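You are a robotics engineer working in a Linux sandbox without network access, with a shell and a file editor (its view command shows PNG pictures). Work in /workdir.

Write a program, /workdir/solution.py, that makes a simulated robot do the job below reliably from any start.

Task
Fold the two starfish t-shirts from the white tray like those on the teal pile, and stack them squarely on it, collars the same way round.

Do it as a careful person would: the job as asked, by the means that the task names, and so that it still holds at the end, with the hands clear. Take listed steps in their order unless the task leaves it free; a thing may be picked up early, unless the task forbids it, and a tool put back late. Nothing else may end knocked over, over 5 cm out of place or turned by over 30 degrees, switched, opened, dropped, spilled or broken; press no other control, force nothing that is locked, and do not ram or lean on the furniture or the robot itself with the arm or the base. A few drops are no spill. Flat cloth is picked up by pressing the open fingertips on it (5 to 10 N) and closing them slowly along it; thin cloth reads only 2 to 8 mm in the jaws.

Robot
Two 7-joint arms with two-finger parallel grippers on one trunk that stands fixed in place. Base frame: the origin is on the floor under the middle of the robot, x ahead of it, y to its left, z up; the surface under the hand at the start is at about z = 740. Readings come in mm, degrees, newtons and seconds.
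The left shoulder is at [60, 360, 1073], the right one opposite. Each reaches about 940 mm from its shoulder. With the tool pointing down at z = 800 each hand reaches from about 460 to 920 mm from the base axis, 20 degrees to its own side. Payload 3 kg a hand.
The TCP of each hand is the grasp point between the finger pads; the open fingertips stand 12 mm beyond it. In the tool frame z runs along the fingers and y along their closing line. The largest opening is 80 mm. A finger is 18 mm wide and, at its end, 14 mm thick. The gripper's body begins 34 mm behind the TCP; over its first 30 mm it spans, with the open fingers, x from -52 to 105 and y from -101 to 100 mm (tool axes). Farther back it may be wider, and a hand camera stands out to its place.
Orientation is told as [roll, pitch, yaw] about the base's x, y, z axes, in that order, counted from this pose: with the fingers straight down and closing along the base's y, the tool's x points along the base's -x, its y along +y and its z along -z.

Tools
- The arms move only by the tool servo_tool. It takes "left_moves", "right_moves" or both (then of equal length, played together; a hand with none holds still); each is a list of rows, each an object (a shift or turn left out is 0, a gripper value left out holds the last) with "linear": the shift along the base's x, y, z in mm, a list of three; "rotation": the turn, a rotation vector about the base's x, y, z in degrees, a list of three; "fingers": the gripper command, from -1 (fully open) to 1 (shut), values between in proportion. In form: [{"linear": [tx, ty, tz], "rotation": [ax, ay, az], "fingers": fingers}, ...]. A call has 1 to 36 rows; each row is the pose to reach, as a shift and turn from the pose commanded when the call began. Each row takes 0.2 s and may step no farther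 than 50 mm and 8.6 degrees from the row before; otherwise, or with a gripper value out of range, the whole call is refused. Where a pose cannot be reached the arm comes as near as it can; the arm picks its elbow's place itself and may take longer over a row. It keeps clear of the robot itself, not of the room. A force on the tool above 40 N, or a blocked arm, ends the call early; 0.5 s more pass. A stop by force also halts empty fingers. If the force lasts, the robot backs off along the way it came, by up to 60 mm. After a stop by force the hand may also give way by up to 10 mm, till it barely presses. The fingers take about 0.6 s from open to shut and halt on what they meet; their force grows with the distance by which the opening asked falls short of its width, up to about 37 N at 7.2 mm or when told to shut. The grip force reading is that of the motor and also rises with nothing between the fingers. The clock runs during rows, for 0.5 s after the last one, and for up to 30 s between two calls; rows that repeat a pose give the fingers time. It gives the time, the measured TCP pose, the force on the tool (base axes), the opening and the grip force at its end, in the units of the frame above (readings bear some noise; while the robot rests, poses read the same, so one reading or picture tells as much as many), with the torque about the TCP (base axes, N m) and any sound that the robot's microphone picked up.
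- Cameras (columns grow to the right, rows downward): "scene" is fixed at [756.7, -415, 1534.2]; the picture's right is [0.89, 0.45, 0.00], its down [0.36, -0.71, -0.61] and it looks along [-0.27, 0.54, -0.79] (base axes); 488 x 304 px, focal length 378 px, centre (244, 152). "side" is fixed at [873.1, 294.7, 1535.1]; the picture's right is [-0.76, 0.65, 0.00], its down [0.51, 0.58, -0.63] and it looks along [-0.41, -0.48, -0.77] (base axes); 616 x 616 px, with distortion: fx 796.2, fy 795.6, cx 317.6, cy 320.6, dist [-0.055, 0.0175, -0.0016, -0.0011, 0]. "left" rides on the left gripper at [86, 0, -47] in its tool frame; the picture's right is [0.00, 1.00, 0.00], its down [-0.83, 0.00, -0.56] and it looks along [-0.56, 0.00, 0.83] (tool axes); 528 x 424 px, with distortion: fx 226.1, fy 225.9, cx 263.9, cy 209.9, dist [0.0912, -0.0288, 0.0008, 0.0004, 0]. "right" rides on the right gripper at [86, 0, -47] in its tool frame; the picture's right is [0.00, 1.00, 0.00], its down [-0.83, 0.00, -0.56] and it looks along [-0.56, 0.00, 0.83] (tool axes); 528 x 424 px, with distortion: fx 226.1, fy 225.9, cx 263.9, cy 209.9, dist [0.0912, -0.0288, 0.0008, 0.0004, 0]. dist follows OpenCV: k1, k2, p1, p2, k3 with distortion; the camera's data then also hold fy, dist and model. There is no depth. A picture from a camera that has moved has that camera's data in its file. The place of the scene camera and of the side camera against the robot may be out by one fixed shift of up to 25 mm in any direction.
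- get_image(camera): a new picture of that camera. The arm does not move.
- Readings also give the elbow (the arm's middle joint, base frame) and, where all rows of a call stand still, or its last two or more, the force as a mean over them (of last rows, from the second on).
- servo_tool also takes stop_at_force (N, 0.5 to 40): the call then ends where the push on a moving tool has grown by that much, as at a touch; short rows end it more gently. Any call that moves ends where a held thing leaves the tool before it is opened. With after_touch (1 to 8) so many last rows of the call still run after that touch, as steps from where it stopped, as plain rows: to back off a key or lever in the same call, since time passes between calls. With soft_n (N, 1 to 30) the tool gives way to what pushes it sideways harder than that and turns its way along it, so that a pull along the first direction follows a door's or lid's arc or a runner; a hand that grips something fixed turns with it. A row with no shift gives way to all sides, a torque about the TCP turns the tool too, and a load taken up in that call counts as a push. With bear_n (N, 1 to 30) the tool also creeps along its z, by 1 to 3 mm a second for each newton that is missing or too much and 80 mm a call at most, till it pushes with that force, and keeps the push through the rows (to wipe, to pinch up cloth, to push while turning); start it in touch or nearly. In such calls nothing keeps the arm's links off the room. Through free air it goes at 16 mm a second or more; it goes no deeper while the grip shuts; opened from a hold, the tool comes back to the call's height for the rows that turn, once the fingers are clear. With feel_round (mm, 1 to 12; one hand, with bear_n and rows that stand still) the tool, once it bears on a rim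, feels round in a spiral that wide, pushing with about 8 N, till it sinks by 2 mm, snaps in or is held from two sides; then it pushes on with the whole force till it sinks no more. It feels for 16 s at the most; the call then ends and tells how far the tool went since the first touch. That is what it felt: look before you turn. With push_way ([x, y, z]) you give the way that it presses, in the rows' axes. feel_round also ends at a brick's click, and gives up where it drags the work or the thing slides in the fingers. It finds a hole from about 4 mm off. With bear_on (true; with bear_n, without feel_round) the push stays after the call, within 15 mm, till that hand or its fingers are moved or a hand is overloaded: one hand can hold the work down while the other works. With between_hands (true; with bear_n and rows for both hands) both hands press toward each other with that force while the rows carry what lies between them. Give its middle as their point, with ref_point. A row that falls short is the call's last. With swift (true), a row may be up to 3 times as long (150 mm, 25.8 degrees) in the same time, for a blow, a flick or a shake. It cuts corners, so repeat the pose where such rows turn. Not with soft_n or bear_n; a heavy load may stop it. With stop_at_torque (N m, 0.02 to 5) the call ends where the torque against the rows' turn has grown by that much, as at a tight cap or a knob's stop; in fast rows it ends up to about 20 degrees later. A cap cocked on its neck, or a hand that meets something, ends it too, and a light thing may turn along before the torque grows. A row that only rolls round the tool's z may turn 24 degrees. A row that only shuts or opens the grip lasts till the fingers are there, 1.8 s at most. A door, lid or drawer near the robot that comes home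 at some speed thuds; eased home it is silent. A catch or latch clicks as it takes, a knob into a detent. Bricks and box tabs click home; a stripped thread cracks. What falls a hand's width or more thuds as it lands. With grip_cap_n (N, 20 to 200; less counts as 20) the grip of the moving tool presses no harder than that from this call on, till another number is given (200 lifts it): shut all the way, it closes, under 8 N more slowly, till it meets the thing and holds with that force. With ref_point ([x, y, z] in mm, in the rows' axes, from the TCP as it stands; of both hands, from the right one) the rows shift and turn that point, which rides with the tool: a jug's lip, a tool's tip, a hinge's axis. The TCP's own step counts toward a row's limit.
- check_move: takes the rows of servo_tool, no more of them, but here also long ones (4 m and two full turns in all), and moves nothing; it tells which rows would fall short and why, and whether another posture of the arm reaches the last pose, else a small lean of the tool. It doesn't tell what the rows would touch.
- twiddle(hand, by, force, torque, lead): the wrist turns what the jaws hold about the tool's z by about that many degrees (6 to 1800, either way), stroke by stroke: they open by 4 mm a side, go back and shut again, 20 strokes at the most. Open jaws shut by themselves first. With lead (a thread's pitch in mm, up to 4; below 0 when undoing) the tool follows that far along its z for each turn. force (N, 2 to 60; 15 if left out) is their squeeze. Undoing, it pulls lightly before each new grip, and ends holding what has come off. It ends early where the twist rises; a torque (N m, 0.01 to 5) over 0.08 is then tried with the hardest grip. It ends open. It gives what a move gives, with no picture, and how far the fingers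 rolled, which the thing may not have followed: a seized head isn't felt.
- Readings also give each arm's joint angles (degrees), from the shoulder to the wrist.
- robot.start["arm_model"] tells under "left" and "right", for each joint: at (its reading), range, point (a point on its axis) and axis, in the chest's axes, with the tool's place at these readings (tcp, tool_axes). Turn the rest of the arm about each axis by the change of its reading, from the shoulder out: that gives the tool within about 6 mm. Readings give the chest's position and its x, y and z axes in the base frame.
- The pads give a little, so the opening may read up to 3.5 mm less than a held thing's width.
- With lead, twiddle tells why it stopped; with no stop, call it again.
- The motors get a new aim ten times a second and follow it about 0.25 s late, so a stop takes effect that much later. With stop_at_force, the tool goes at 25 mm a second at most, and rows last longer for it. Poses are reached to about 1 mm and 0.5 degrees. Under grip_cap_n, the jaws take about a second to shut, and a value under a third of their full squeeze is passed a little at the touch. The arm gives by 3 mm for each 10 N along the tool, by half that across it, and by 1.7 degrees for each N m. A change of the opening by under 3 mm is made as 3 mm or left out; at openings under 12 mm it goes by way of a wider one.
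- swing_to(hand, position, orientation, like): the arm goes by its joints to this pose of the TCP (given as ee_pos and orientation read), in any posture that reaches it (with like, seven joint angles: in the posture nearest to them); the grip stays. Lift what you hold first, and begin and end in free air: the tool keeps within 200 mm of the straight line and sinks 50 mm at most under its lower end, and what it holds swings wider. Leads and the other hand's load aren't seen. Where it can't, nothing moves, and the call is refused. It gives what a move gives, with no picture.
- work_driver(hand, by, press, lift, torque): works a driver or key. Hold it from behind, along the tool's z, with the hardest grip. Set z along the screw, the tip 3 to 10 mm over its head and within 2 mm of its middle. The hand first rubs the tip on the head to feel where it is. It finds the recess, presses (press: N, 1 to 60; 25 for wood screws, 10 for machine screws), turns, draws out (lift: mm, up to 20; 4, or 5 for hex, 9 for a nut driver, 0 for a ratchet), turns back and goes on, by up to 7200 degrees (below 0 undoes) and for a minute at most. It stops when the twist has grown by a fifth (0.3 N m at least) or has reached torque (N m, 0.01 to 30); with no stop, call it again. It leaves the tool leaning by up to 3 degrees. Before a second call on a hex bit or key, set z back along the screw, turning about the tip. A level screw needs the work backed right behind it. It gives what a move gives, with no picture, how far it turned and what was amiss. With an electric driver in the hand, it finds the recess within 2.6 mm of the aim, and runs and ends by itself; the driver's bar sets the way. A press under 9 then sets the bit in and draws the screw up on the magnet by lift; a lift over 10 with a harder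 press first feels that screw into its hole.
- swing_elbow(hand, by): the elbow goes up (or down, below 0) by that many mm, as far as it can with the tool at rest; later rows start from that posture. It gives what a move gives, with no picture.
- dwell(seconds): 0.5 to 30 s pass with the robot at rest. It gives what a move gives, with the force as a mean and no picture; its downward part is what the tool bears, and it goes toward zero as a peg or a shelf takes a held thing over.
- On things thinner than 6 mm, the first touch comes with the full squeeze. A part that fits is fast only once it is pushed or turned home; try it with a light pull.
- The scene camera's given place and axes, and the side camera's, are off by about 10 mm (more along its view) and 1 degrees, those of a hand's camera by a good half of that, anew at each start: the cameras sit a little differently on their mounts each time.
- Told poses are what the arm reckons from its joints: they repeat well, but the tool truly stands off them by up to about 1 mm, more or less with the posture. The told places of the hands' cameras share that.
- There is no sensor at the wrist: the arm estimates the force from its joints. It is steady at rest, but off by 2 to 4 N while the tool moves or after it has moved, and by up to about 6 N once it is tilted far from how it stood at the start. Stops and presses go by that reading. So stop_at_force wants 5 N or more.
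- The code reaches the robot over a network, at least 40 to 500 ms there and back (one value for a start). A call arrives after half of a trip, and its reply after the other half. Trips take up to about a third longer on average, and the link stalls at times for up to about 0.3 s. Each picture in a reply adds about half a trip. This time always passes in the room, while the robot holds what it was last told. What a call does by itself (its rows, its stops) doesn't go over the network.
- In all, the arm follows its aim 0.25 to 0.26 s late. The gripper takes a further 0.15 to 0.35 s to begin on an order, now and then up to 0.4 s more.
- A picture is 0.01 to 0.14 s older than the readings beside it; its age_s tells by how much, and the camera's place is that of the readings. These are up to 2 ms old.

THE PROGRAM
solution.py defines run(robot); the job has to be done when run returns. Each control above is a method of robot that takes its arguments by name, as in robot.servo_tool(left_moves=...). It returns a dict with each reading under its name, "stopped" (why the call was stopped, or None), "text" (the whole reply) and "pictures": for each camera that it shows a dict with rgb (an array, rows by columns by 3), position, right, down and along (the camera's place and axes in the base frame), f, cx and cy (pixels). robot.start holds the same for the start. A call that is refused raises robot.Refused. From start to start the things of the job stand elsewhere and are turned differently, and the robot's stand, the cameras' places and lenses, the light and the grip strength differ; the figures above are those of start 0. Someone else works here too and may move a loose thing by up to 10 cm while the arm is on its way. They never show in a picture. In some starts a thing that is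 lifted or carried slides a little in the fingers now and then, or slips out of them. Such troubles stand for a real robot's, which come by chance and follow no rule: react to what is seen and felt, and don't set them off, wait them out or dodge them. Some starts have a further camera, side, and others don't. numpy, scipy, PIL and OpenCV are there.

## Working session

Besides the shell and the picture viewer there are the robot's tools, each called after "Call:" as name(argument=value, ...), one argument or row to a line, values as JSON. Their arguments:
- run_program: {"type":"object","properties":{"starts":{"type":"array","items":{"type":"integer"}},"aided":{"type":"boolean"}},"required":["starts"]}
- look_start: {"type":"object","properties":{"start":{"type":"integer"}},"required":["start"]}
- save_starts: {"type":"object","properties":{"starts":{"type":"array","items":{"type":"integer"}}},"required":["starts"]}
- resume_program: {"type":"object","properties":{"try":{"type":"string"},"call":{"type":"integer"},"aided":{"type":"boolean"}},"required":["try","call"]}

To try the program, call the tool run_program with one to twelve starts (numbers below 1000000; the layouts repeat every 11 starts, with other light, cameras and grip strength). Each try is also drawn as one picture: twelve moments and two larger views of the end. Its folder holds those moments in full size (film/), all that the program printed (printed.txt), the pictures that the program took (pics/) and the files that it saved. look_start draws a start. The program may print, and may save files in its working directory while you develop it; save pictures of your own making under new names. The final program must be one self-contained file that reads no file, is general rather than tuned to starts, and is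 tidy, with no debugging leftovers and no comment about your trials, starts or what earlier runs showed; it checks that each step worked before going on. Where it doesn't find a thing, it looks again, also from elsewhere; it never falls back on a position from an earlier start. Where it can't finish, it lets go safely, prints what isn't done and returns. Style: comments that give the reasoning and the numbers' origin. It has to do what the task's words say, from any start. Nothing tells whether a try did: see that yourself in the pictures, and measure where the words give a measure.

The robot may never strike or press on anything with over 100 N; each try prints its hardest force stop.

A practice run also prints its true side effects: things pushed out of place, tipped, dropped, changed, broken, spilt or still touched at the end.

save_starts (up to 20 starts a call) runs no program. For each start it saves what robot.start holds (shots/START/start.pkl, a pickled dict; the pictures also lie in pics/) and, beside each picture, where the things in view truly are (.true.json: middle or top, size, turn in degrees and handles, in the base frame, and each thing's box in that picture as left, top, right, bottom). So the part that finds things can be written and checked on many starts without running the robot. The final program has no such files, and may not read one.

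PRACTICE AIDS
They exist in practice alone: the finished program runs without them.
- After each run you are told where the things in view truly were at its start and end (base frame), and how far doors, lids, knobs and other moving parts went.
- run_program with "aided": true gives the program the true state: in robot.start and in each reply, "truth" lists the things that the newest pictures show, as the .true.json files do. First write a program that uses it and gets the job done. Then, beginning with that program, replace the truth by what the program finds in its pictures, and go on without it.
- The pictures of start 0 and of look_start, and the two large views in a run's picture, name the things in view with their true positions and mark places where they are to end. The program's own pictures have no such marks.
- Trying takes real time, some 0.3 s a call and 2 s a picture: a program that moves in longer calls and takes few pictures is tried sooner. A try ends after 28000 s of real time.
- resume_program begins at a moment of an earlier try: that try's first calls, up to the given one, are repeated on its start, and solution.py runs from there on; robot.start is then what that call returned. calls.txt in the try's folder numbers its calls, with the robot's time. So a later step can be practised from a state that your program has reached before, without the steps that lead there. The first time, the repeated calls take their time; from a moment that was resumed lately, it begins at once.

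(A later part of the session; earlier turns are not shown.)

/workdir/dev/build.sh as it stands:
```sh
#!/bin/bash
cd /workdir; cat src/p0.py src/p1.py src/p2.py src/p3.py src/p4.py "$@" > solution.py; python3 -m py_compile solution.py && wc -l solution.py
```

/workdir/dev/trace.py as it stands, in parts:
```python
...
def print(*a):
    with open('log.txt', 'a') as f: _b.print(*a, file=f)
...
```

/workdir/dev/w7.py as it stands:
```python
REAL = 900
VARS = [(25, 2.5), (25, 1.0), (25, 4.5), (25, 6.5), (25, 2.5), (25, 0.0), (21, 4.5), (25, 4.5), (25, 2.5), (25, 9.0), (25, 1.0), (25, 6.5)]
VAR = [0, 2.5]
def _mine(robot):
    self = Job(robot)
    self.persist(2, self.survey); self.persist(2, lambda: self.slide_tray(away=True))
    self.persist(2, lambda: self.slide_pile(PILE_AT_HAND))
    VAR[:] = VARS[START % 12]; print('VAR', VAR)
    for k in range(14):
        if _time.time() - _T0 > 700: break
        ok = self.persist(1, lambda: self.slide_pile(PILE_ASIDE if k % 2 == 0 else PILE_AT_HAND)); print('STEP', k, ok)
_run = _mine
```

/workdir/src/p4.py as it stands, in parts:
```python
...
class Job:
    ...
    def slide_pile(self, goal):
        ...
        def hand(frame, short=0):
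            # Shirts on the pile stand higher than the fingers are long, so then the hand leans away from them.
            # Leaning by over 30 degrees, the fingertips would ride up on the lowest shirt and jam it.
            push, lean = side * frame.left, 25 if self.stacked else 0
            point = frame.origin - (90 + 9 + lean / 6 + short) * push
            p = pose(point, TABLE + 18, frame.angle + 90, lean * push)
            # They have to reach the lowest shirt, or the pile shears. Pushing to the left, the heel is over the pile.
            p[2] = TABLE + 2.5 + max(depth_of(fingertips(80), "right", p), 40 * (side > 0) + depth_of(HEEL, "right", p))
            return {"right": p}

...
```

Call:
run_program(
  starts=[0,1,2,3,4,5,6,7,8,9,10,11],
  aided=true,
)

```text
start 0: the program ran to its end; ended at 271 s after 161 calls; force stops 4, the hardest at 40 N; side effects: tee pile was pushed out of place; picture: runs/035_start0/film.png
truly, at the start (base frame, mm): orange t-shirt middle [366.0, -182.0, 780.0], its own corners (two of the hem, then the upper outer ends) [[451.0, -178.0, 751.0], [374.0, -150.0, 746.0], [308.0, -102.0, 747.0], [383.0, -265.0, 751.0]], the middle of its top edge [281.0, -203.0, 755.0], 19% lying open; blue t-shirt middle [805.0, -101.0, 770.0], its own corners (two of the hem, then the upper outer ends) [[844.0, -67.0, 742.0], [849.0, -128.0, 741.0], [840.0, -174.0, 741.0], [767.0, -81.0, 741.0]], the middle of its top edge [834.0, -152.0, 768.0], 20% lying open; t-shirt tray middle [452.0, -193.0, 762.0], turned -102.0 degrees; blue gift tray middle [608.0, 340.0, 755.0], turned -90.0 degrees
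truly, at the end (base frame, mm): orange t-shirt middle [878.0, -337.0, 776.0], its own corners (two of the hem, then the upper outer ends) [[904.0, -425.0, 750.0], [916.0, -341.0, 746.0], [944.0, -259.0, 748.0], [802.0, -375.0, 751.0]], the middle of its top edge [840.0, -261.0, 754.0], 20% lying open; blue t-shirt middle [805.0, -101.0, 770.0], its own corners (two of the hem, then the upper outer ends) [[844.0, -67.0, 742.0], [849.0, -128.0, 741.0], [840.0, -174.0, 741.0], [767.0, -81.0, 741.0]], the middle of its top edge [834.0, -152.0, 768.0], 20% lying open; folded teal t-shirt middle [442.0, -380.0, 770.0], turned -89.0 degrees; folded teal t-shirt middle [440.0, -375.0, 750.0], turned -88.0 degrees; blue gift tray middle [608.0, 340.0, 755.0], turned -90.0 degrees
end 270.3 479

start 1: the program ran to its end; ended at 159 s after 119 calls; force stops 5, the hardest at 40 N; side effects: tee pile was pushed out of place; picture: runs/035_start1/film.png
truly, at the start (base frame, mm): orange t-shirt middle [398.0, -178.0, 780.0], its own corners (two of the hem, then the upper outer ends) [[483.0, -175.0, 751.0], [407.0, -145.0, 746.0], [341.0, -97.0, 747.0], [414.0, -261.0, 751.0]], the middle of its top edge [312.0, -197.0, 755.0], 19% lying open; blue t-shirt middle [809.0, -132.0, 770.0], its own corners (two of the hem, then the upper outer ends) [[854.0, -106.0, 742.0], [847.0, -167.0, 741.0], [830.0, -210.0, 741.0], [775.0, -105.0, 741.0]], the middle of its top edge [828.0, -188.0, 768.0], 20% lying open; t-shirt tray middle [484.0, -190.0, 762.0], turned -102.0 degrees; blue gift tray middle [608.0, 290.0, 755.0], turned -90.0 degrees
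truly, at the end (base frame, mm): orange t-shirt middle [877.0, -387.0, 776.0], its own corners (two of the hem, then the upper outer ends) [[903.0, -475.0, 750.0], [915.0, -392.0, 746.0], [944.0, -309.0, 748.0], [801.0, -426.0, 752.0]], the middle of its top edge [839.0, -311.0, 754.0], 20% lying open; blue t-shirt middle [809.0, -132.0, 770.0], its own corners (two of the hem, then the upper outer ends) [[854.0, -106.0, 742.0], [847.0, -167.0, 741.0], [830.0, -210.0, 741.0], [775.0, -105.0, 741.0]], the middle of its top edge [828.0, -188.0, 768.0], 20% lying open; folded teal t-shirt middle [435.0, -376.0, 770.0], turned -88.0 degrees; folded teal t-shirt middle [436.0, -376.0, 750.0], turned -88.0 degrees; blue gift tray middle [608.0, 290.0, 755.0], turned -90.0 degrees
end 158.4 329

start 2: the program ran to its end; ended at 288 s after 164 calls; force stops 4, the hardest at 40 N; side effects: tee tray was pushed out of place; tee pile was pushed out of place; picture: runs/035_start2/film.png
truly, at the start (base frame, mm): orange t-shirt middle [392.0, -329.0, 780.0], its own corners (two of the hem, then the upper outer ends) [[467.0, -290.0, 751.0], [385.0, -296.0, 746.0], [305.0, -280.0, 747.0], [441.0, -397.0, 751.0]], the middle of its top edge [322.0, -383.0, 755.0], 19% lying open; blue t-shirt middle [827.0, -184.0, 770.0], its own corners (two of the hem, then the upper outer ends) [[877.0, -168.0, 742.0], [857.0, -226.0, 741.0], [830.0, -265.0, 741.0], [800.0, -150.0, 741.0]], the middle of its top edge [833.0, -243.0, 768.0], 20% lying open; t-shirt tray middle [474.0, -303.0, 762.0], turned -77.0 degrees; blue gift tray middle [608.0, 240.0, 755.0], turned -90.0 degrees
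truly, at the end (base frame, mm): orange t-shirt middle [877.0, -439.0, 776.0], its own corners (two of the hem, then the upper outer ends) [[902.0, -526.0, 750.0], [915.0, -443.0, 746.0], [943.0, -361.0, 748.0], [801.0, -477.0, 750.0]], the middle of its top edge [840.0, -362.0, 754.0], 20% lying open; blue t-shirt middle [827.0, -184.0, 770.0], its own corners (two of the hem, then the upper outer ends) [[877.0, -168.0, 742.0], [857.0, -226.0, 741.0], [830.0, -265.0, 741.0], [800.0, -150.0, 741.0]], the middle of its top edge [833.0, -243.0, 768.0], 20% lying open; folded teal t-shirt middle [444.0, -376.0, 770.0], turned -91.0 degrees; folded teal t-shirt middle [441.0, -375.0, 750.0], turned -88.0 degrees; blue gift tray middle [608.0, 240.0, 755.0], turned -90.0 degrees
end 286.9 496

start 3: the program ran to its end; ended at 223 s after 141 calls; force stops 7, the hardest at 40 N; side effects: tee pile was pushed out of place; picture: runs/035_start3/film.png
truly, at the start (base frame, mm): orange t-shirt middle [383.0, -241.0, 780.0], its own corners (two of the hem, then the upper outer ends) [[467.0, -236.0, 751.0], [390.0, -208.0, 746.0], [323.0, -162.0, 746.0], [401.0, -324.0, 751.0]], the middle of its top edge [297.0, -264.0, 755.0], 19% lying open; blue t-shirt middle [818.0, -176.0, 770.0], its own corners (two of the hem, then the upper outer ends) [[870.0, -172.0, 742.0], [837.0, -224.0, 741.0], [802.0, -255.0, 741.0], [799.0, -136.0, 741.0]], the middle of its top edge [810.0, -234.0, 768.0], 20% lying open; t-shirt tray middle [469.0, -250.0, 762.0], turned -101.0 degrees; blue gift tray middle [608.0, 240.0, 755.0], turned -90.0 degrees
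truly, at the end (base frame, mm): orange t-shirt middle [878.0, -439.0, 776.0], its own corners (two of the hem, then the upper outer ends) [[903.0, -527.0, 750.0], [916.0, -444.0, 746.0], [945.0, -361.0, 748.0], [802.0, -477.0, 751.0]], the middle of its top edge [841.0, -363.0, 754.0], 19% lying open; blue t-shirt middle [818.0, -176.0, 770.0], its own corners (two of the hem, then the upper outer ends) [[870.0, -172.0, 742.0], [837.0, -224.0, 741.0], [802.0, -255.0, 741.0], [799.0, -136.0, 741.0]], the middle of its top edge [810.0, -234.0, 768.0], 20% lying open; folded teal t-shirt middle [449.0, -377.0, 770.0], turned -91.0 degrees; folded teal t-shirt middle [451.0, -375.0, 750.0], turned -91.0 degrees; blue gift tray middle [608.0, 240.0, 755.0], turned -90.0 degrees
end 221.9 410

start 4: the program ran to its end; ended at 281 s after 160 calls; force stops 3, the hardest at 40 N; side effects: tee pile was pushed out of place; picture: runs/035_start4/film.png
truly, at the start (base frame, mm): orange t-shirt middle [363.0, -37.0, 780.0], its own corners (two of the hem, then the upper outer ends) [[440.0, -4.0, 751.0], [359.0, -4.0, 746.0], [280.0, 16.0, 747.0], [409.0, -109.0, 751.0]], the middle of its top edge [290.0, -88.0, 755.0], 19% lying open; blue t-shirt middle [791.0, 49.0, 770.0], its own corners (two of the hem, then the upper outer ends) [[839.0, 67.0, 742.0], [823.0, 8.0, 741.0], [799.0, -32.0, 741.0], [762.0, 81.0, 741.0]], the middle of its top edge [800.0, -9.0, 768.0], 20% lying open; blue gift tray middle [608.0, 440.0, 755.0], turned -90.0 degrees; t-shirt tray middle [447.0, -17.0, 762.0], turned -80.0 degrees
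truly, at the end (base frame, mm): orange t-shirt middle [879.0, -238.0, 777.0], its own corners (two of the hem, then the upper outer ends) [[903.0, -325.0, 750.0], [916.0, -243.0, 746.0], [946.0, -160.0, 748.0], [803.0, -276.0, 751.0]], the middle of its top edge [842.0, -161.0, 754.0], 20% lying open; blue t-shirt middle [791.0, 49.0, 770.0], its own corners (two of the hem, then the upper outer ends) [[839.0, 67.0, 742.0], [823.0, 8.0, 741.0], [799.0, -32.0, 741.0], [762.0, 81.0, 741.0]], the middle of its top edge [800.0, -9.0, 768.0], 20% lying open; folded teal t-shirt middle [447.0, -517.0, 770.0], turned -84.0 degrees; folded teal t-shirt middle [444.0, -514.0, 750.0], turned -84.0 degrees; blue gift tray middle [608.0, 440.0, 755.0], turned -90.0 degrees
end 280.6 490

start 5: the program ran to its end; ended at 186 s after 128 calls; force stops 13, the hardest at 40 N; side effects: tee pile was pushed out of place; picture: runs/035_start5/film.png
truly, at the start (base frame, mm): orange t-shirt middle [391.0, -185.0, 780.0], its own corners (two of the hem, then the upper outer ends) [[460.0, -137.0, 751.0], [380.0, -153.0, 746.0], [299.0, -148.0, 746.0], [449.0, -246.0, 751.0]], the middle of its top edge [329.0, -248.0, 755.0], 19% lying open; blue t-shirt middle [780.0, -72.0, 770.0], its own corners (two of the hem, then the upper outer ends) [[827.0, -49.0, 742.0], [815.0, -109.0, 741.0], [794.0, -151.0, 741.0], [749.0, -42.0, 741.0]], the middle of its top edge [794.0, -129.0, 768.0], 20% lying open; blue gift tray middle [608.0, 340.0, 755.0], turned -90.0 degrees; t-shirt tray middle [469.0, -148.0, 762.0], turned -69.0 degrees
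truly, at the end (base frame, mm): orange t-shirt middle [879.0, -336.0, 776.0], its own corners (two of the hem, then the upper outer ends) [[903.0, -424.0, 750.0], [916.0, -341.0, 746.0], [945.0, -258.0, 748.0], [802.0, -374.0, 751.0]], the middle of its top edge [841.0, -260.0, 754.0], 20% lying open; blue t-shirt middle [780.0, -72.0, 770.0], its own corners (two of the hem, then the upper outer ends) [[827.0, -49.0, 742.0], [815.0, -109.0, 741.0], [794.0, -151.0, 741.0], [749.0, -42.0, 741.0]], the middle of its top edge [794.0, -129.0, 768.0], 20% lying open; folded teal t-shirt middle [449.0, -591.0, 770.0], turned -90.0 degrees; folded teal t-shirt middle [451.0, -592.0, 750.0], turned -90.0 degrees; blue gift tray middle [608.0, 340.0, 755.0], turned -90.0 degrees
end 186.3 355

start 6: the program ran to its end; ended at 247 s after 157 calls; force stops 2, the hardest at 40 N; side effects: tee pile was pushed out of place; picture: runs/035_start6/film.png
truly, at the start (base frame, mm): orange t-shirt middle [358.0, -49.0, 780.0], its own corners (two of the hem, then the upper outer ends) [[442.0, -41.0, 751.0], [364.0, -16.0, 746.0], [296.0, 28.0, 747.0], [379.0, -131.0, 751.0]], the middle of its top edge [273.0, -74.0, 755.0], 19% lying open; blue t-shirt middle [791.0, 50.0, 770.0], its own corners (two of the hem, then the upper outer ends) [[839.0, 69.0, 742.0], [823.0, 10.0, 741.0], [799.0, -31.0, 741.0], [761.0, 81.0, 741.0]], the middle of its top edge [801.0, -8.0, 768.0], 20% lying open; blue gift tray middle [608.0, 440.0, 755.0], turned -90.0 degrees; t-shirt tray middle [444.0, -56.0, 762.0], turned -99.0 degrees
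truly, at the end (base frame, mm): orange t-shirt middle [879.0, -236.0, 777.0], its own corners (two of the hem, then the upper outer ends) [[902.0, -323.0, 750.0], [915.0, -240.0, 746.0], [946.0, -159.0, 748.0], [801.0, -273.0, 751.0]], the middle of its top edge [842.0, -159.0, 755.0], 20% lying open; blue t-shirt middle [791.0, 50.0, 770.0], its own corners (two of the hem, then the upper outer ends) [[839.0, 69.0, 742.0], [823.0, 10.0, 741.0], [799.0, -31.0, 741.0], [761.0, 81.0, 741.0]], the middle of its top edge [801.0, -8.0, 768.0], 20% lying open; folded teal t-shirt middle [442.0, -509.0, 770.0], turned -87.0 degrees; folded teal t-shirt middle [444.0, -507.0, 750.0], turned -86.0 degrees; blue gift tray middle [608.0, 440.0, 755.0], turned -90.0 degrees
end 246.8 477

start 7: the program ran to its end; ended at 280 s after 158 calls; force stops 5, the hardest at 40 N; side effects: tee pile was pushed out of place; picture: runs/035_start7/film.png
truly, at the start (base frame, mm): orange t-shirt middle [397.0, -104.0, 780.0], its own corners (two of the hem, then the upper outer ends) [[481.0, -91.0, 751.0], [401.0, -70.0, 746.0], [330.0, -30.0, 747.0], [423.0, -184.0, 751.0]], the middle of its top edge [314.0, -134.0, 755.0], 19% lying open; blue t-shirt middle [812.0, -108.0, 770.0], its own corners (two of the hem, then the upper outer ends) [[856.0, -79.0, 742.0], [853.0, -140.0, 741.0], [838.0, -184.0, 741.0], [777.0, -82.0, 741.0]], the middle of its top edge [834.0, -162.0, 768.0], 20% lying open; t-shirt tray middle [484.0, -105.0, 762.0], turned -95.0 degrees; blue gift tray middle [608.0, 340.0, 755.0], turned -90.0 degrees
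truly, at the end (base frame, mm): orange t-shirt middle [880.0, -336.0, 777.0], its own corners (two of the hem, then the upper outer ends) [[904.0, -423.0, 750.0], [917.0, -341.0, 746.0], [947.0, -258.0, 748.0], [804.0, -373.0, 751.0]], the middle of its top edge [843.0, -259.0, 754.0], 20% lying open; blue t-shirt middle [812.0, -108.0, 770.0], its own corners (two of the hem, then the upper outer ends) [[856.0, -79.0, 742.0], [853.0, -140.0, 741.0], [838.0, -184.0, 741.0], [777.0, -82.0, 741.0]], the middle of its top edge [834.0, -162.0, 768.0], 20% lying open; folded teal t-shirt middle [440.0, -485.0, 770.0], turned -88.0 degrees; folded teal t-shirt middle [436.0, -483.0, 750.0], turned -87.0 degrees; blue gift tray middle [608.0, 340.0, 755.0], turned -90.0 degrees
end 279.9 502

start 8: the program ran to its end; ended at 295 s after 161 calls; force stops 0; side effects: tee pile was pushed out of place; picture: runs/035_start8/film.png
truly, at the start (base frame, mm): orange t-shirt middle [379.0, -319.0, 780.0], its own corners (two of the hem, then the upper outer ends) [[454.0, -281.0, 751.0], [373.0, -286.0, 746.0], [293.0, -269.0, 747.0], [428.0, -388.0, 751.0]], the middle of its top edge [309.0, -373.0, 755.0], 19% lying open; blue t-shirt middle [801.0, -167.0, 770.0], its own corners (two of the hem, then the upper outer ends) [[845.0, -139.0, 742.0], [841.0, -200.0, 741.0], [826.0, -244.0, 741.0], [766.0, -142.0, 741.0]], the middle of its top edge [823.0, -222.0, 768.0], 20% lying open; t-shirt tray middle [461.0, -294.0, 762.0], turned -78.0 degrees; blue gift tray middle [608.0, 240.0, 755.0], turned -90.0 degrees
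truly, at the end (base frame, mm): orange t-shirt middle [879.0, -436.0, 776.0], its own corners (two of the hem, then the upper outer ends) [[903.0, -523.0, 750.0], [917.0, -440.0, 746.0], [945.0, -357.0, 748.0], [803.0, -473.0, 751.0]], the middle of its top edge [842.0, -359.0, 754.0], 19% lying open; blue t-shirt middle [801.0, -167.0, 770.0], its own corners (two of the hem, then the upper outer ends) [[845.0, -139.0, 742.0], [841.0, -200.0, 741.0], [826.0, -244.0, 741.0], [766.0, -142.0, 741.0]], the middle of its top edge [823.0, -222.0, 768.0], 20% lying open; folded teal t-shirt middle [435.0, -381.0, 770.0], turned -87.0 degrees; folded teal t-shirt middle [434.0, -376.0, 750.0], turned -88.0 degrees; blue gift tray middle [608.0, 240.0, 755.0], turned -90.0 degrees
end 294.0 542

start 9: the program ran to its end; ended at 232 s after 127 calls; force stops 7, the hardest at 40 N; side effects: tee pile was pushed out of place; picture: runs/035_start9/film.png
truly, at the start (base frame, mm): orange t-shirt middle [373.0, 3.0, 780.0], its own corners (two of the hem, then the upper outer ends) [[457.0, 14.0, 751.0], [378.0, 36.0, 746.0], [307.0, 77.0, 747.0], [398.0, -78.0, 751.0]], the middle of its top edge [289.0, -26.0, 755.0], 19% lying open; blue t-shirt middle [786.0, 53.0, 770.0], its own corners (two of the hem, then the upper outer ends) [[834.0, 73.0, 742.0], [820.0, 13.0, 741.0], [798.0, -27.0, 741.0], [756.0, 83.0, 741.0]], the middle of its top edge [798.0, -5.0, 768.0], 20% lying open; t-shirt tray middle [460.0, 0.0, 762.0], turned -96.0 degrees; blue gift tray middle [608.0, 440.0, 755.0], turned -90.0 degrees
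truly, at the end (base frame, mm): orange t-shirt middle [879.0, -243.0, 777.0], its own corners (two of the hem, then the upper outer ends) [[903.0, -330.0, 750.0], [916.0, -248.0, 746.0], [947.0, -166.0, 748.0], [803.0, -279.0, 750.0]], the middle of its top edge [843.0, -166.0, 754.0], 19% lying open; blue t-shirt middle [786.0, 53.0, 770.0], its own corners (two of the hem, then the upper outer ends) [[834.0, 73.0, 742.0], [820.0, 13.0, 741.0], [798.0, -27.0, 741.0], [756.0, 83.0, 741.0]], the middle of its top edge [798.0, -5.0, 768.0], 20% lying open; folded teal t-shirt middle [454.0, -380.0, 770.0], turned -89.0 degrees; folded teal t-shirt middle [456.0, -381.0, 750.0], turned -89.0 degrees; blue gift tray middle [608.0, 440.0, 755.0], turned -90.0 degrees
end 230.8 408

start 10: the program ran to its end; ended at 300 s after 157 calls; force stops 2, the hardest at 40 N; side effects: tee pile was pushed out of place; picture: runs/035_start10/film.png
truly, at the start (base frame, mm): orange t-shirt middle [371.0, -201.0, 780.0], its own corners (two of the hem, then the upper outer ends) [[452.0, -175.0, 751.0], [370.0, -168.0, 746.0], [293.0, -140.0, 747.0], [410.0, -277.0, 751.0]], the middle of its top edge [294.0, -245.0, 755.0], 19% lying open; blue t-shirt middle [800.0, -137.0, 770.0], its own corners (two of the hem, then the upper outer ends) [[841.0, -104.0, 742.0], [843.0, -166.0, 741.0], [831.0, -211.0, 741.0], [763.0, -114.0, 741.0]], the middle of its top edge [826.0, -189.0, 768.0], 20% lying open; t-shirt tray middle [457.0, -188.0, 762.0], turned -86.0 degrees; blue gift tray middle [608.0, 290.0, 755.0], turned -90.0 degrees
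truly, at the end (base frame, mm): orange t-shirt middle [881.0, -392.0, 780.0], its own corners (two of the hem, then the upper outer ends) [[903.0, -476.0, 751.0], [915.0, -394.0, 746.0], [947.0, -317.0, 747.0], [802.0, -427.0, 751.0]], the middle of its top edge [843.0, -313.0, 755.0], 19% lying open; blue t-shirt middle [800.0, -137.0, 770.0], its own corners (two of the hem, then the upper outer ends) [[841.0, -104.0, 742.0], [843.0, -166.0, 741.0], [831.0, -211.0, 741.0], [763.0, -114.0, 741.0]], the middle of its top edge [826.0, -189.0, 768.0], 20% lying open; folded teal t-shirt middle [444.0, -493.0, 770.0], turned -84.0 degrees; folded teal t-shirt middle [444.0, -487.0, 750.0], turned -85.0 degrees; blue gift tray middle [608.0, 290.0, 755.0], turned -90.0 degrees
end 299.6 511

start 11: the program ran to its end; ended at 176 s after 134 calls; force stops 7, the hardest at 40 N; side effects: tee pile was pushed out of place; picture: runs/035_start11/film.png
truly, at the start (base frame, mm): orange t-shirt middle [366.0, -182.0, 780.0], its own corners (two of the hem, then the upper outer ends) [[451.0, -178.0, 751.0], [374.0, -150.0, 746.0], [308.0, -102.0, 747.0], [383.0, -265.0, 751.0]], the middle of its top edge [281.0, -203.0, 755.0], 19% lying open; blue t-shirt middle [805.0, -101.0, 770.0], its own corners (two of the hem, then the upper outer ends) [[844.0, -67.0, 742.0], [849.0, -128.0, 741.0], [840.0, -174.0, 741.0], [767.0, -81.0, 741.0]], the middle of its top edge [834.0, -152.0, 768.0], 20% lying open; t-shirt tray middle [452.0, -193.0, 762.0], turned -102.0 degrees; blue gift tray middle [608.0, 340.0, 755.0], turned -90.0 degrees
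truly, at the end (base frame, mm): orange t-shirt middle [877.0, -338.0, 776.0], its own corners (two of the hem, then the upper outer ends) [[904.0, -426.0, 750.0], [915.0, -342.0, 746.0], [943.0, -259.0, 748.0], [802.0, -377.0, 752.0]], the middle of its top edge [839.0, -262.0, 754.0], 20% lying open; blue t-shirt middle [805.0, -101.0, 770.0], its own corners (two of the hem, then the upper outer ends) [[844.0, -67.0, 742.0], [849.0, -128.0, 741.0], [840.0, -174.0, 741.0], [767.0, -81.0, 741.0]], the middle of its top edge [834.0, -152.0, 768.0], 20% lying open; folded teal t-shirt middle [448.0, -377.0, 770.0], turned -88.0 degrees; folded teal t-shirt middle [449.0, -375.0, 750.0], turned -88.0 degrees; blue gift tray middle [608.0, 340.0, 755.0], turned -90.0 degrees
end 175.4 356
```

```bash
cd /workdir; for s in 0 1 2 3 4 5 6 7 8 9 10 11; do f=runs/035_start$s/log.txt; echo "== $s $(grep VAR $f)"; grep -E -B1 "stopped in row" $f | grep slide_pile | sed -E 's/.*n= ?([0-9]+) t.*\|r (\[[^]]*\]) F=(\[[^]]*\]) g=[0-9.]+ J=(.*)/n\1 \2 \3 \4/' | head -7; grep "^Setback" $f | cut -c10-40 | tr '\n' ';'; echo; done
```

```text
== 0 VAR [25, 2.5]
n13 [453, -681, 757] [-1, 1, -1] [-78, 40, 33, 121, -6, 43, -133]
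n13 [451, -561, 758] [0, 0, -1] [-83, 38, 44, 137, -14, 32, -119]
n13 [454, -501, 756] [-1, 2, 0] [-13, 23, -6, 144, -77, 22, -33]
n13 [450, -486, 757] [0, 0, 1] [-49, 26, 24, 144, 28, 27, -142]
stopped in row 7 (right hand): ;stopped in row 11 (right hand):;stopped in row 11 (right hand):;stopped in row 13 (right hand):;
== 1 VAR [25, 1.0]
n4 [453, -784, 756] [0, 2, 2] [-58, 44, 8, 102, 13, 56, -150]
n4 [454, -787, 756] [1, 1, 0] [-57, 44, 6, 101, 14, 56, -150]
n13 [455, -757, 755] [0, -1, 2] [-55, 41, 6, 108, 16, 51, -150]
n13 [455, -742, 755] [0, -1, 0] [-72, 43, 24, 111, 0, 48, -139]
n4 [435, -787, 756] [1, 1, 2] [-75, 45, 23, 105, 0, 52, -139]
stopped in row 4 (right hand): ;stopped in row 4 (right hand): ;stopped in row 3 (right hand): ;stopped in row 4 (right hand): ;stopped in row 4 (right hand): ;
== 2 VAR [25, 4.5]
n13 [452, -626, 759] [1, 2, 0] [-52, 31, 12, 128, 20, 40, -148]
n13 [450, -603, 759] [1, 1, 0] [-57, 30, 19, 132, 16, 37, -144]
n13 [450, -511, 760] [2, 2, -1] [-42, 25, 15, 141, 31, 31, -147]
n13 [450, -611, 761] [0, 0, 0] [-55, 30, 17, 131, 18, 38, -145]
stopped in row 9 (right hand): ;stopped in row 10 (right hand):;stopped in row 13 (right hand):;stopped in row 9 (right hand): ;
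== 3 VAR [25, 6.5]
n13 [452, -314, 762] [1, 0, -1] [-13, 23, 22, 145, -67, 37, -21]
n13 [446, -309, 763] [0, -2, -1] [-14, 23, 24, 146, -66, 38, -21]
n13 [450, -304, 763] [0, -3, 0] [-14, 23, 24, 144, -65, 38, -20]
n13 [448, -283, 762] [2, 1, -1] [-13, 24, 26, 144, -65, 39, -19]
n13 [449, -301, 764] [0, -1, 0] [-15, 24, 26, 144, -65, 39, -20]
n13 [453, -299, 762] [0, -1, 0] [-14, 24, 25, 144, -64, 39, -20]
n13 [445, -300, 764] [-1, -1, 1] [-15, 23, 26, 146, -67, 38, -19]
stopped in row 5 (right hand): ;stopped in row 4 (right hand): ;stopped in row 4 (right hand): ;stopped in row 3 (right hand): ;stopped in row 4 (right hand): ;stopped in row 4 (right hand): ;stopped in row 4 (right hand): ;
== 4 VAR [25, 2.5]
n13 [463, -601, 757] [0, -1, -1] [-50, 31, 14, 129, 18, 39, -147]
n13 [456, -584, 758] [1, -2, 0] [-58, 31, 22, 133, 14, 36, -142]
n25 [462, -616, 757] [0, -2, 0] [-43, 31, 6, 127, 24, 42, -151]
stopped in row 10 (right hand):;stopped in row 10 (right hand):;stopped in row 16 (right hand):;
== 5 VAR [25, 0.0]
n13 [446, -295, 755] [-1, 1, 5] [0, 23, 12, 145, -62, 33, -22]
n13 [445, -359, 755] [-1, 1, 4] [-5, 22, 7, 147, -68, 29, -24]
n4 [442, -582, 756] [-1, 0, -1] [-28, 28, -6, 134, 39, 40, -158]
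n4 [445, -342, 755] [-1, 4, 3] [-1, 22, 6, 146, -62, 31, -24]
n4 [440, -584, 756] [-2, 1, -2] [-27, 28, -7, 134, 39, 40, -158]
n13 [441, -400, 755] [-2, 2, 5] [-5, 21, 0, 148, -72, 26, -26]
n13 [444, -609, 755] [-1, 1, -3] [-29, 30, -8, 130, 37, 42, -158]
stopped in row 4 (right hand): ;stopped in row 6 (right hand): ;stopped in row 4 (right hand): ;stopped in row 4 (right hand): ;stopped in row 4 (right hand): ;stopped in row 5 (right hand): ;stopped in row 3 (right hand): ;stopped in row 9 (right hand): ;stopped in row 4 (right hand): ;stopped in row 2 (right hand): ;stopped in row 4 (right hand): ;stopped in row 4 (right hand): ;stopped in row 4 (right hand): ;
== 6 VAR [21, 4.5]
n13 [444, -707, 759] [0, 1, -1] [-47, 34, 2, 120, 21, 43, -152]
n13 [457, -609, 759] [-1, 0, -1] [-63, 31, 25, 132, 6, 33, -137]
stopped in row 5 (right hand): ;stopped in row 9 (right hand): ;
== 7 VAR [25, 4.5]
n13 [450, -504, 760] [1, 0, 0] [-43, 25, 17, 142, 32, 30, -146]
n13 [443, -323, 761] [-1, -2, 0] [-15, 22, 22, 147, -70, 35, -20]
n13 [450, -558, 759] [2, 0, 1] [-56, 28, 23, 137, 18, 33, -142]
n13 [450, -604, 761] [2, 0, 1] [-69, 33, 30, 132, 5, 36, -136]
n13 [453, -586, 758] [1, 0, 2] [-81, 38, 42, 134, -12, 34, -123]
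stopped in row 13 (right hand):;stopped in row 4 (right hand): ;stopped in row 12 (right hand):;stopped in row 10 (right hand):;stopped in row 10 (right hand):;
== 8 VAR [25, 2.5]

== 9 VAR [25, 9.0]
n13 [449, -292, 765] [0, 2, 1] [0, 21, 13, 145, -60, 34, -24]
n13 [452, -320, 765] [1, 1, 0] [-1, 21, 10, 146, -61, 32, -24]
n13 [443, -301, 765] [1, 1, 0] [1, 20, 10, 147, -61, 33, -23]
n13 [455, -286, 766] [2, 0, 0] [3, 21, 10, 144, -56, 34, -23]
n13 [453, -318, 766] [3, -1, 0] [2, 21, 7, 146, -58, 32, -25]
n13 [446, -316, 765] [2, 1, 0] [3, 20, 7, 147, -61, 31, -25]
n13 [452, -279, 764] [1, 0, 0] [5, 22, 9, 144, -57, 34, -24]
stopped in row 4 (right hand): ;stopped in row 4 (right hand): ;stopped in row 4 (right hand): ;stopped in row 3 (right hand): ;stopped in row 4 (right hand): ;stopped in row 5 (right hand): ;stopped in row 3 (right hand): ;
== 10 VAR [25, 1.0]
n13 [438, -358, 755] [-2, 0, 2] [-32, 25, 33, 147, -80, 39, -20]
n25 [459, -589, 756] [1, 1, 0] [-66, 33, 28, 132, 6, 36, -137]
stopped in row 6 (right hand): ;stopped in row 18 (right hand):;
== 11 VAR [25, 6.5]
n13 [451, -300, 762] [-1, -1, 0] [-10, 23, 21, 144, -64, 37, -21]
n13 [447, -290, 762] [0, 1, 0] [-9, 23, 22, 145, -64, 38, -20]
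n13 [444, -322, 763] [-1, 0, 1] [-12, 22, 19, 146, -65, 35, -21]
n13 [460, -287, 762] [-2, 0, 2] [-7, 24, 20, 142, -59, 39, -21]
n13 [452, -324, 763] [0, 0, 1] [-10, 22, 18, 145, -62, 36, -22]
n13 [450, -299, 763] [0, 0, 1] [-7, 22, 18, 145, -63, 36, -21]
n13 [453, -306, 763] [0, 2, 0] [-7, 22, 17, 144, -62, 36, -22]
stopped in row 4 (right hand): ;stopped in row 3 (right hand): ;stopped in row 4 (right hand): ;stopped in row 3 (right hand): ;stopped in row 4 (right hand): ;stopped in row 4 (right hand): ;stopped in row 4 (right hand): ;
```

View /workdir/runs/035_start2/film.png

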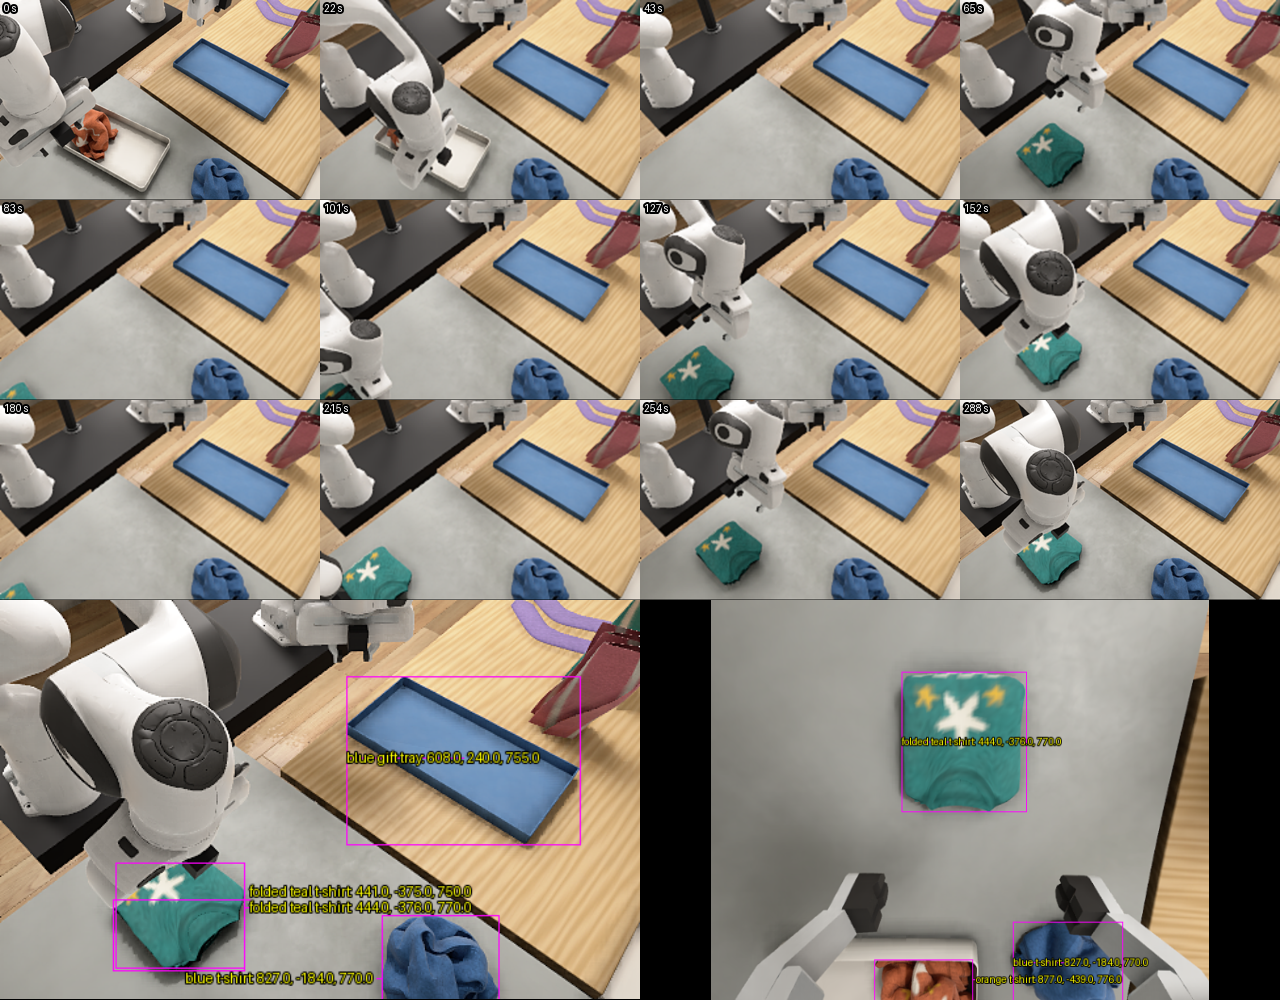

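```bash
cd /workdir; sed -i 's/^VARS = .*/VARS = [(20, 2.5), (18, 2.5), (20, 2.5), (15, 3.0), (18, 2.5), (20, 2.5), (15, 3.0), (18, 2.5), (18, 3.5), (15, 3.0), (20, 2.0), (12, 3.0)]/' dev/w7.py; dev/build.sh dev/trace.py dev/w7.py; sed -i 's/25 if self.stacked else 0/VAR[0]/; s/TABLE + 2.5 + max/TABLE + VAR[1] + max/' solution.py; python3 - <<'E'
import cv2,numpy as np
a=cv2.imread('/workdir/start0/pics/000_scene.png'); import glob
fs=sorted(glob.glob('/workdir/runs/035_start2/film/*')); print(fs)
ims=[cv2.imread(fs[k]) for k in (3,10)]
print(ims[0].shape)
cv2.imwrite('/workdir/tmp/a.png',np.hstack([cv2.resize(i[:i.shape[0]*2//3,i.shape[1]//5:i.shape[1]*3//5],None,fx=3,fy=3,interpolation=cv2.INTER_CUBIC) for i in ims]))
E
```

```text
1402 solution.py
['/workdir/runs/035_start2/film/00_0s.png', '/workdir/runs/035_start2/film/01_22s.png', '/workdir/runs/035_start2/film/02_43s.png', '/workdir/runs/035_start2/film/03_65s.png', '/workdir/runs/035_start2/film/04_83s.png', '/workdir/runs/035_start2/film/05_101s.png', '/workdir/runs/035_start2/film/06_127s.png', '/workdir/runs/035_start2/film/07_152s.png', '/workdir/runs/035_start2/film/08_180s.png', '/workdir/runs/035_start2/film/09_215s.png', '/workdir/runs/035_start2/film/10_254s.png', '/workdir/runs/035_start2/film/11_288s.png']
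(400, 640, 3)
```

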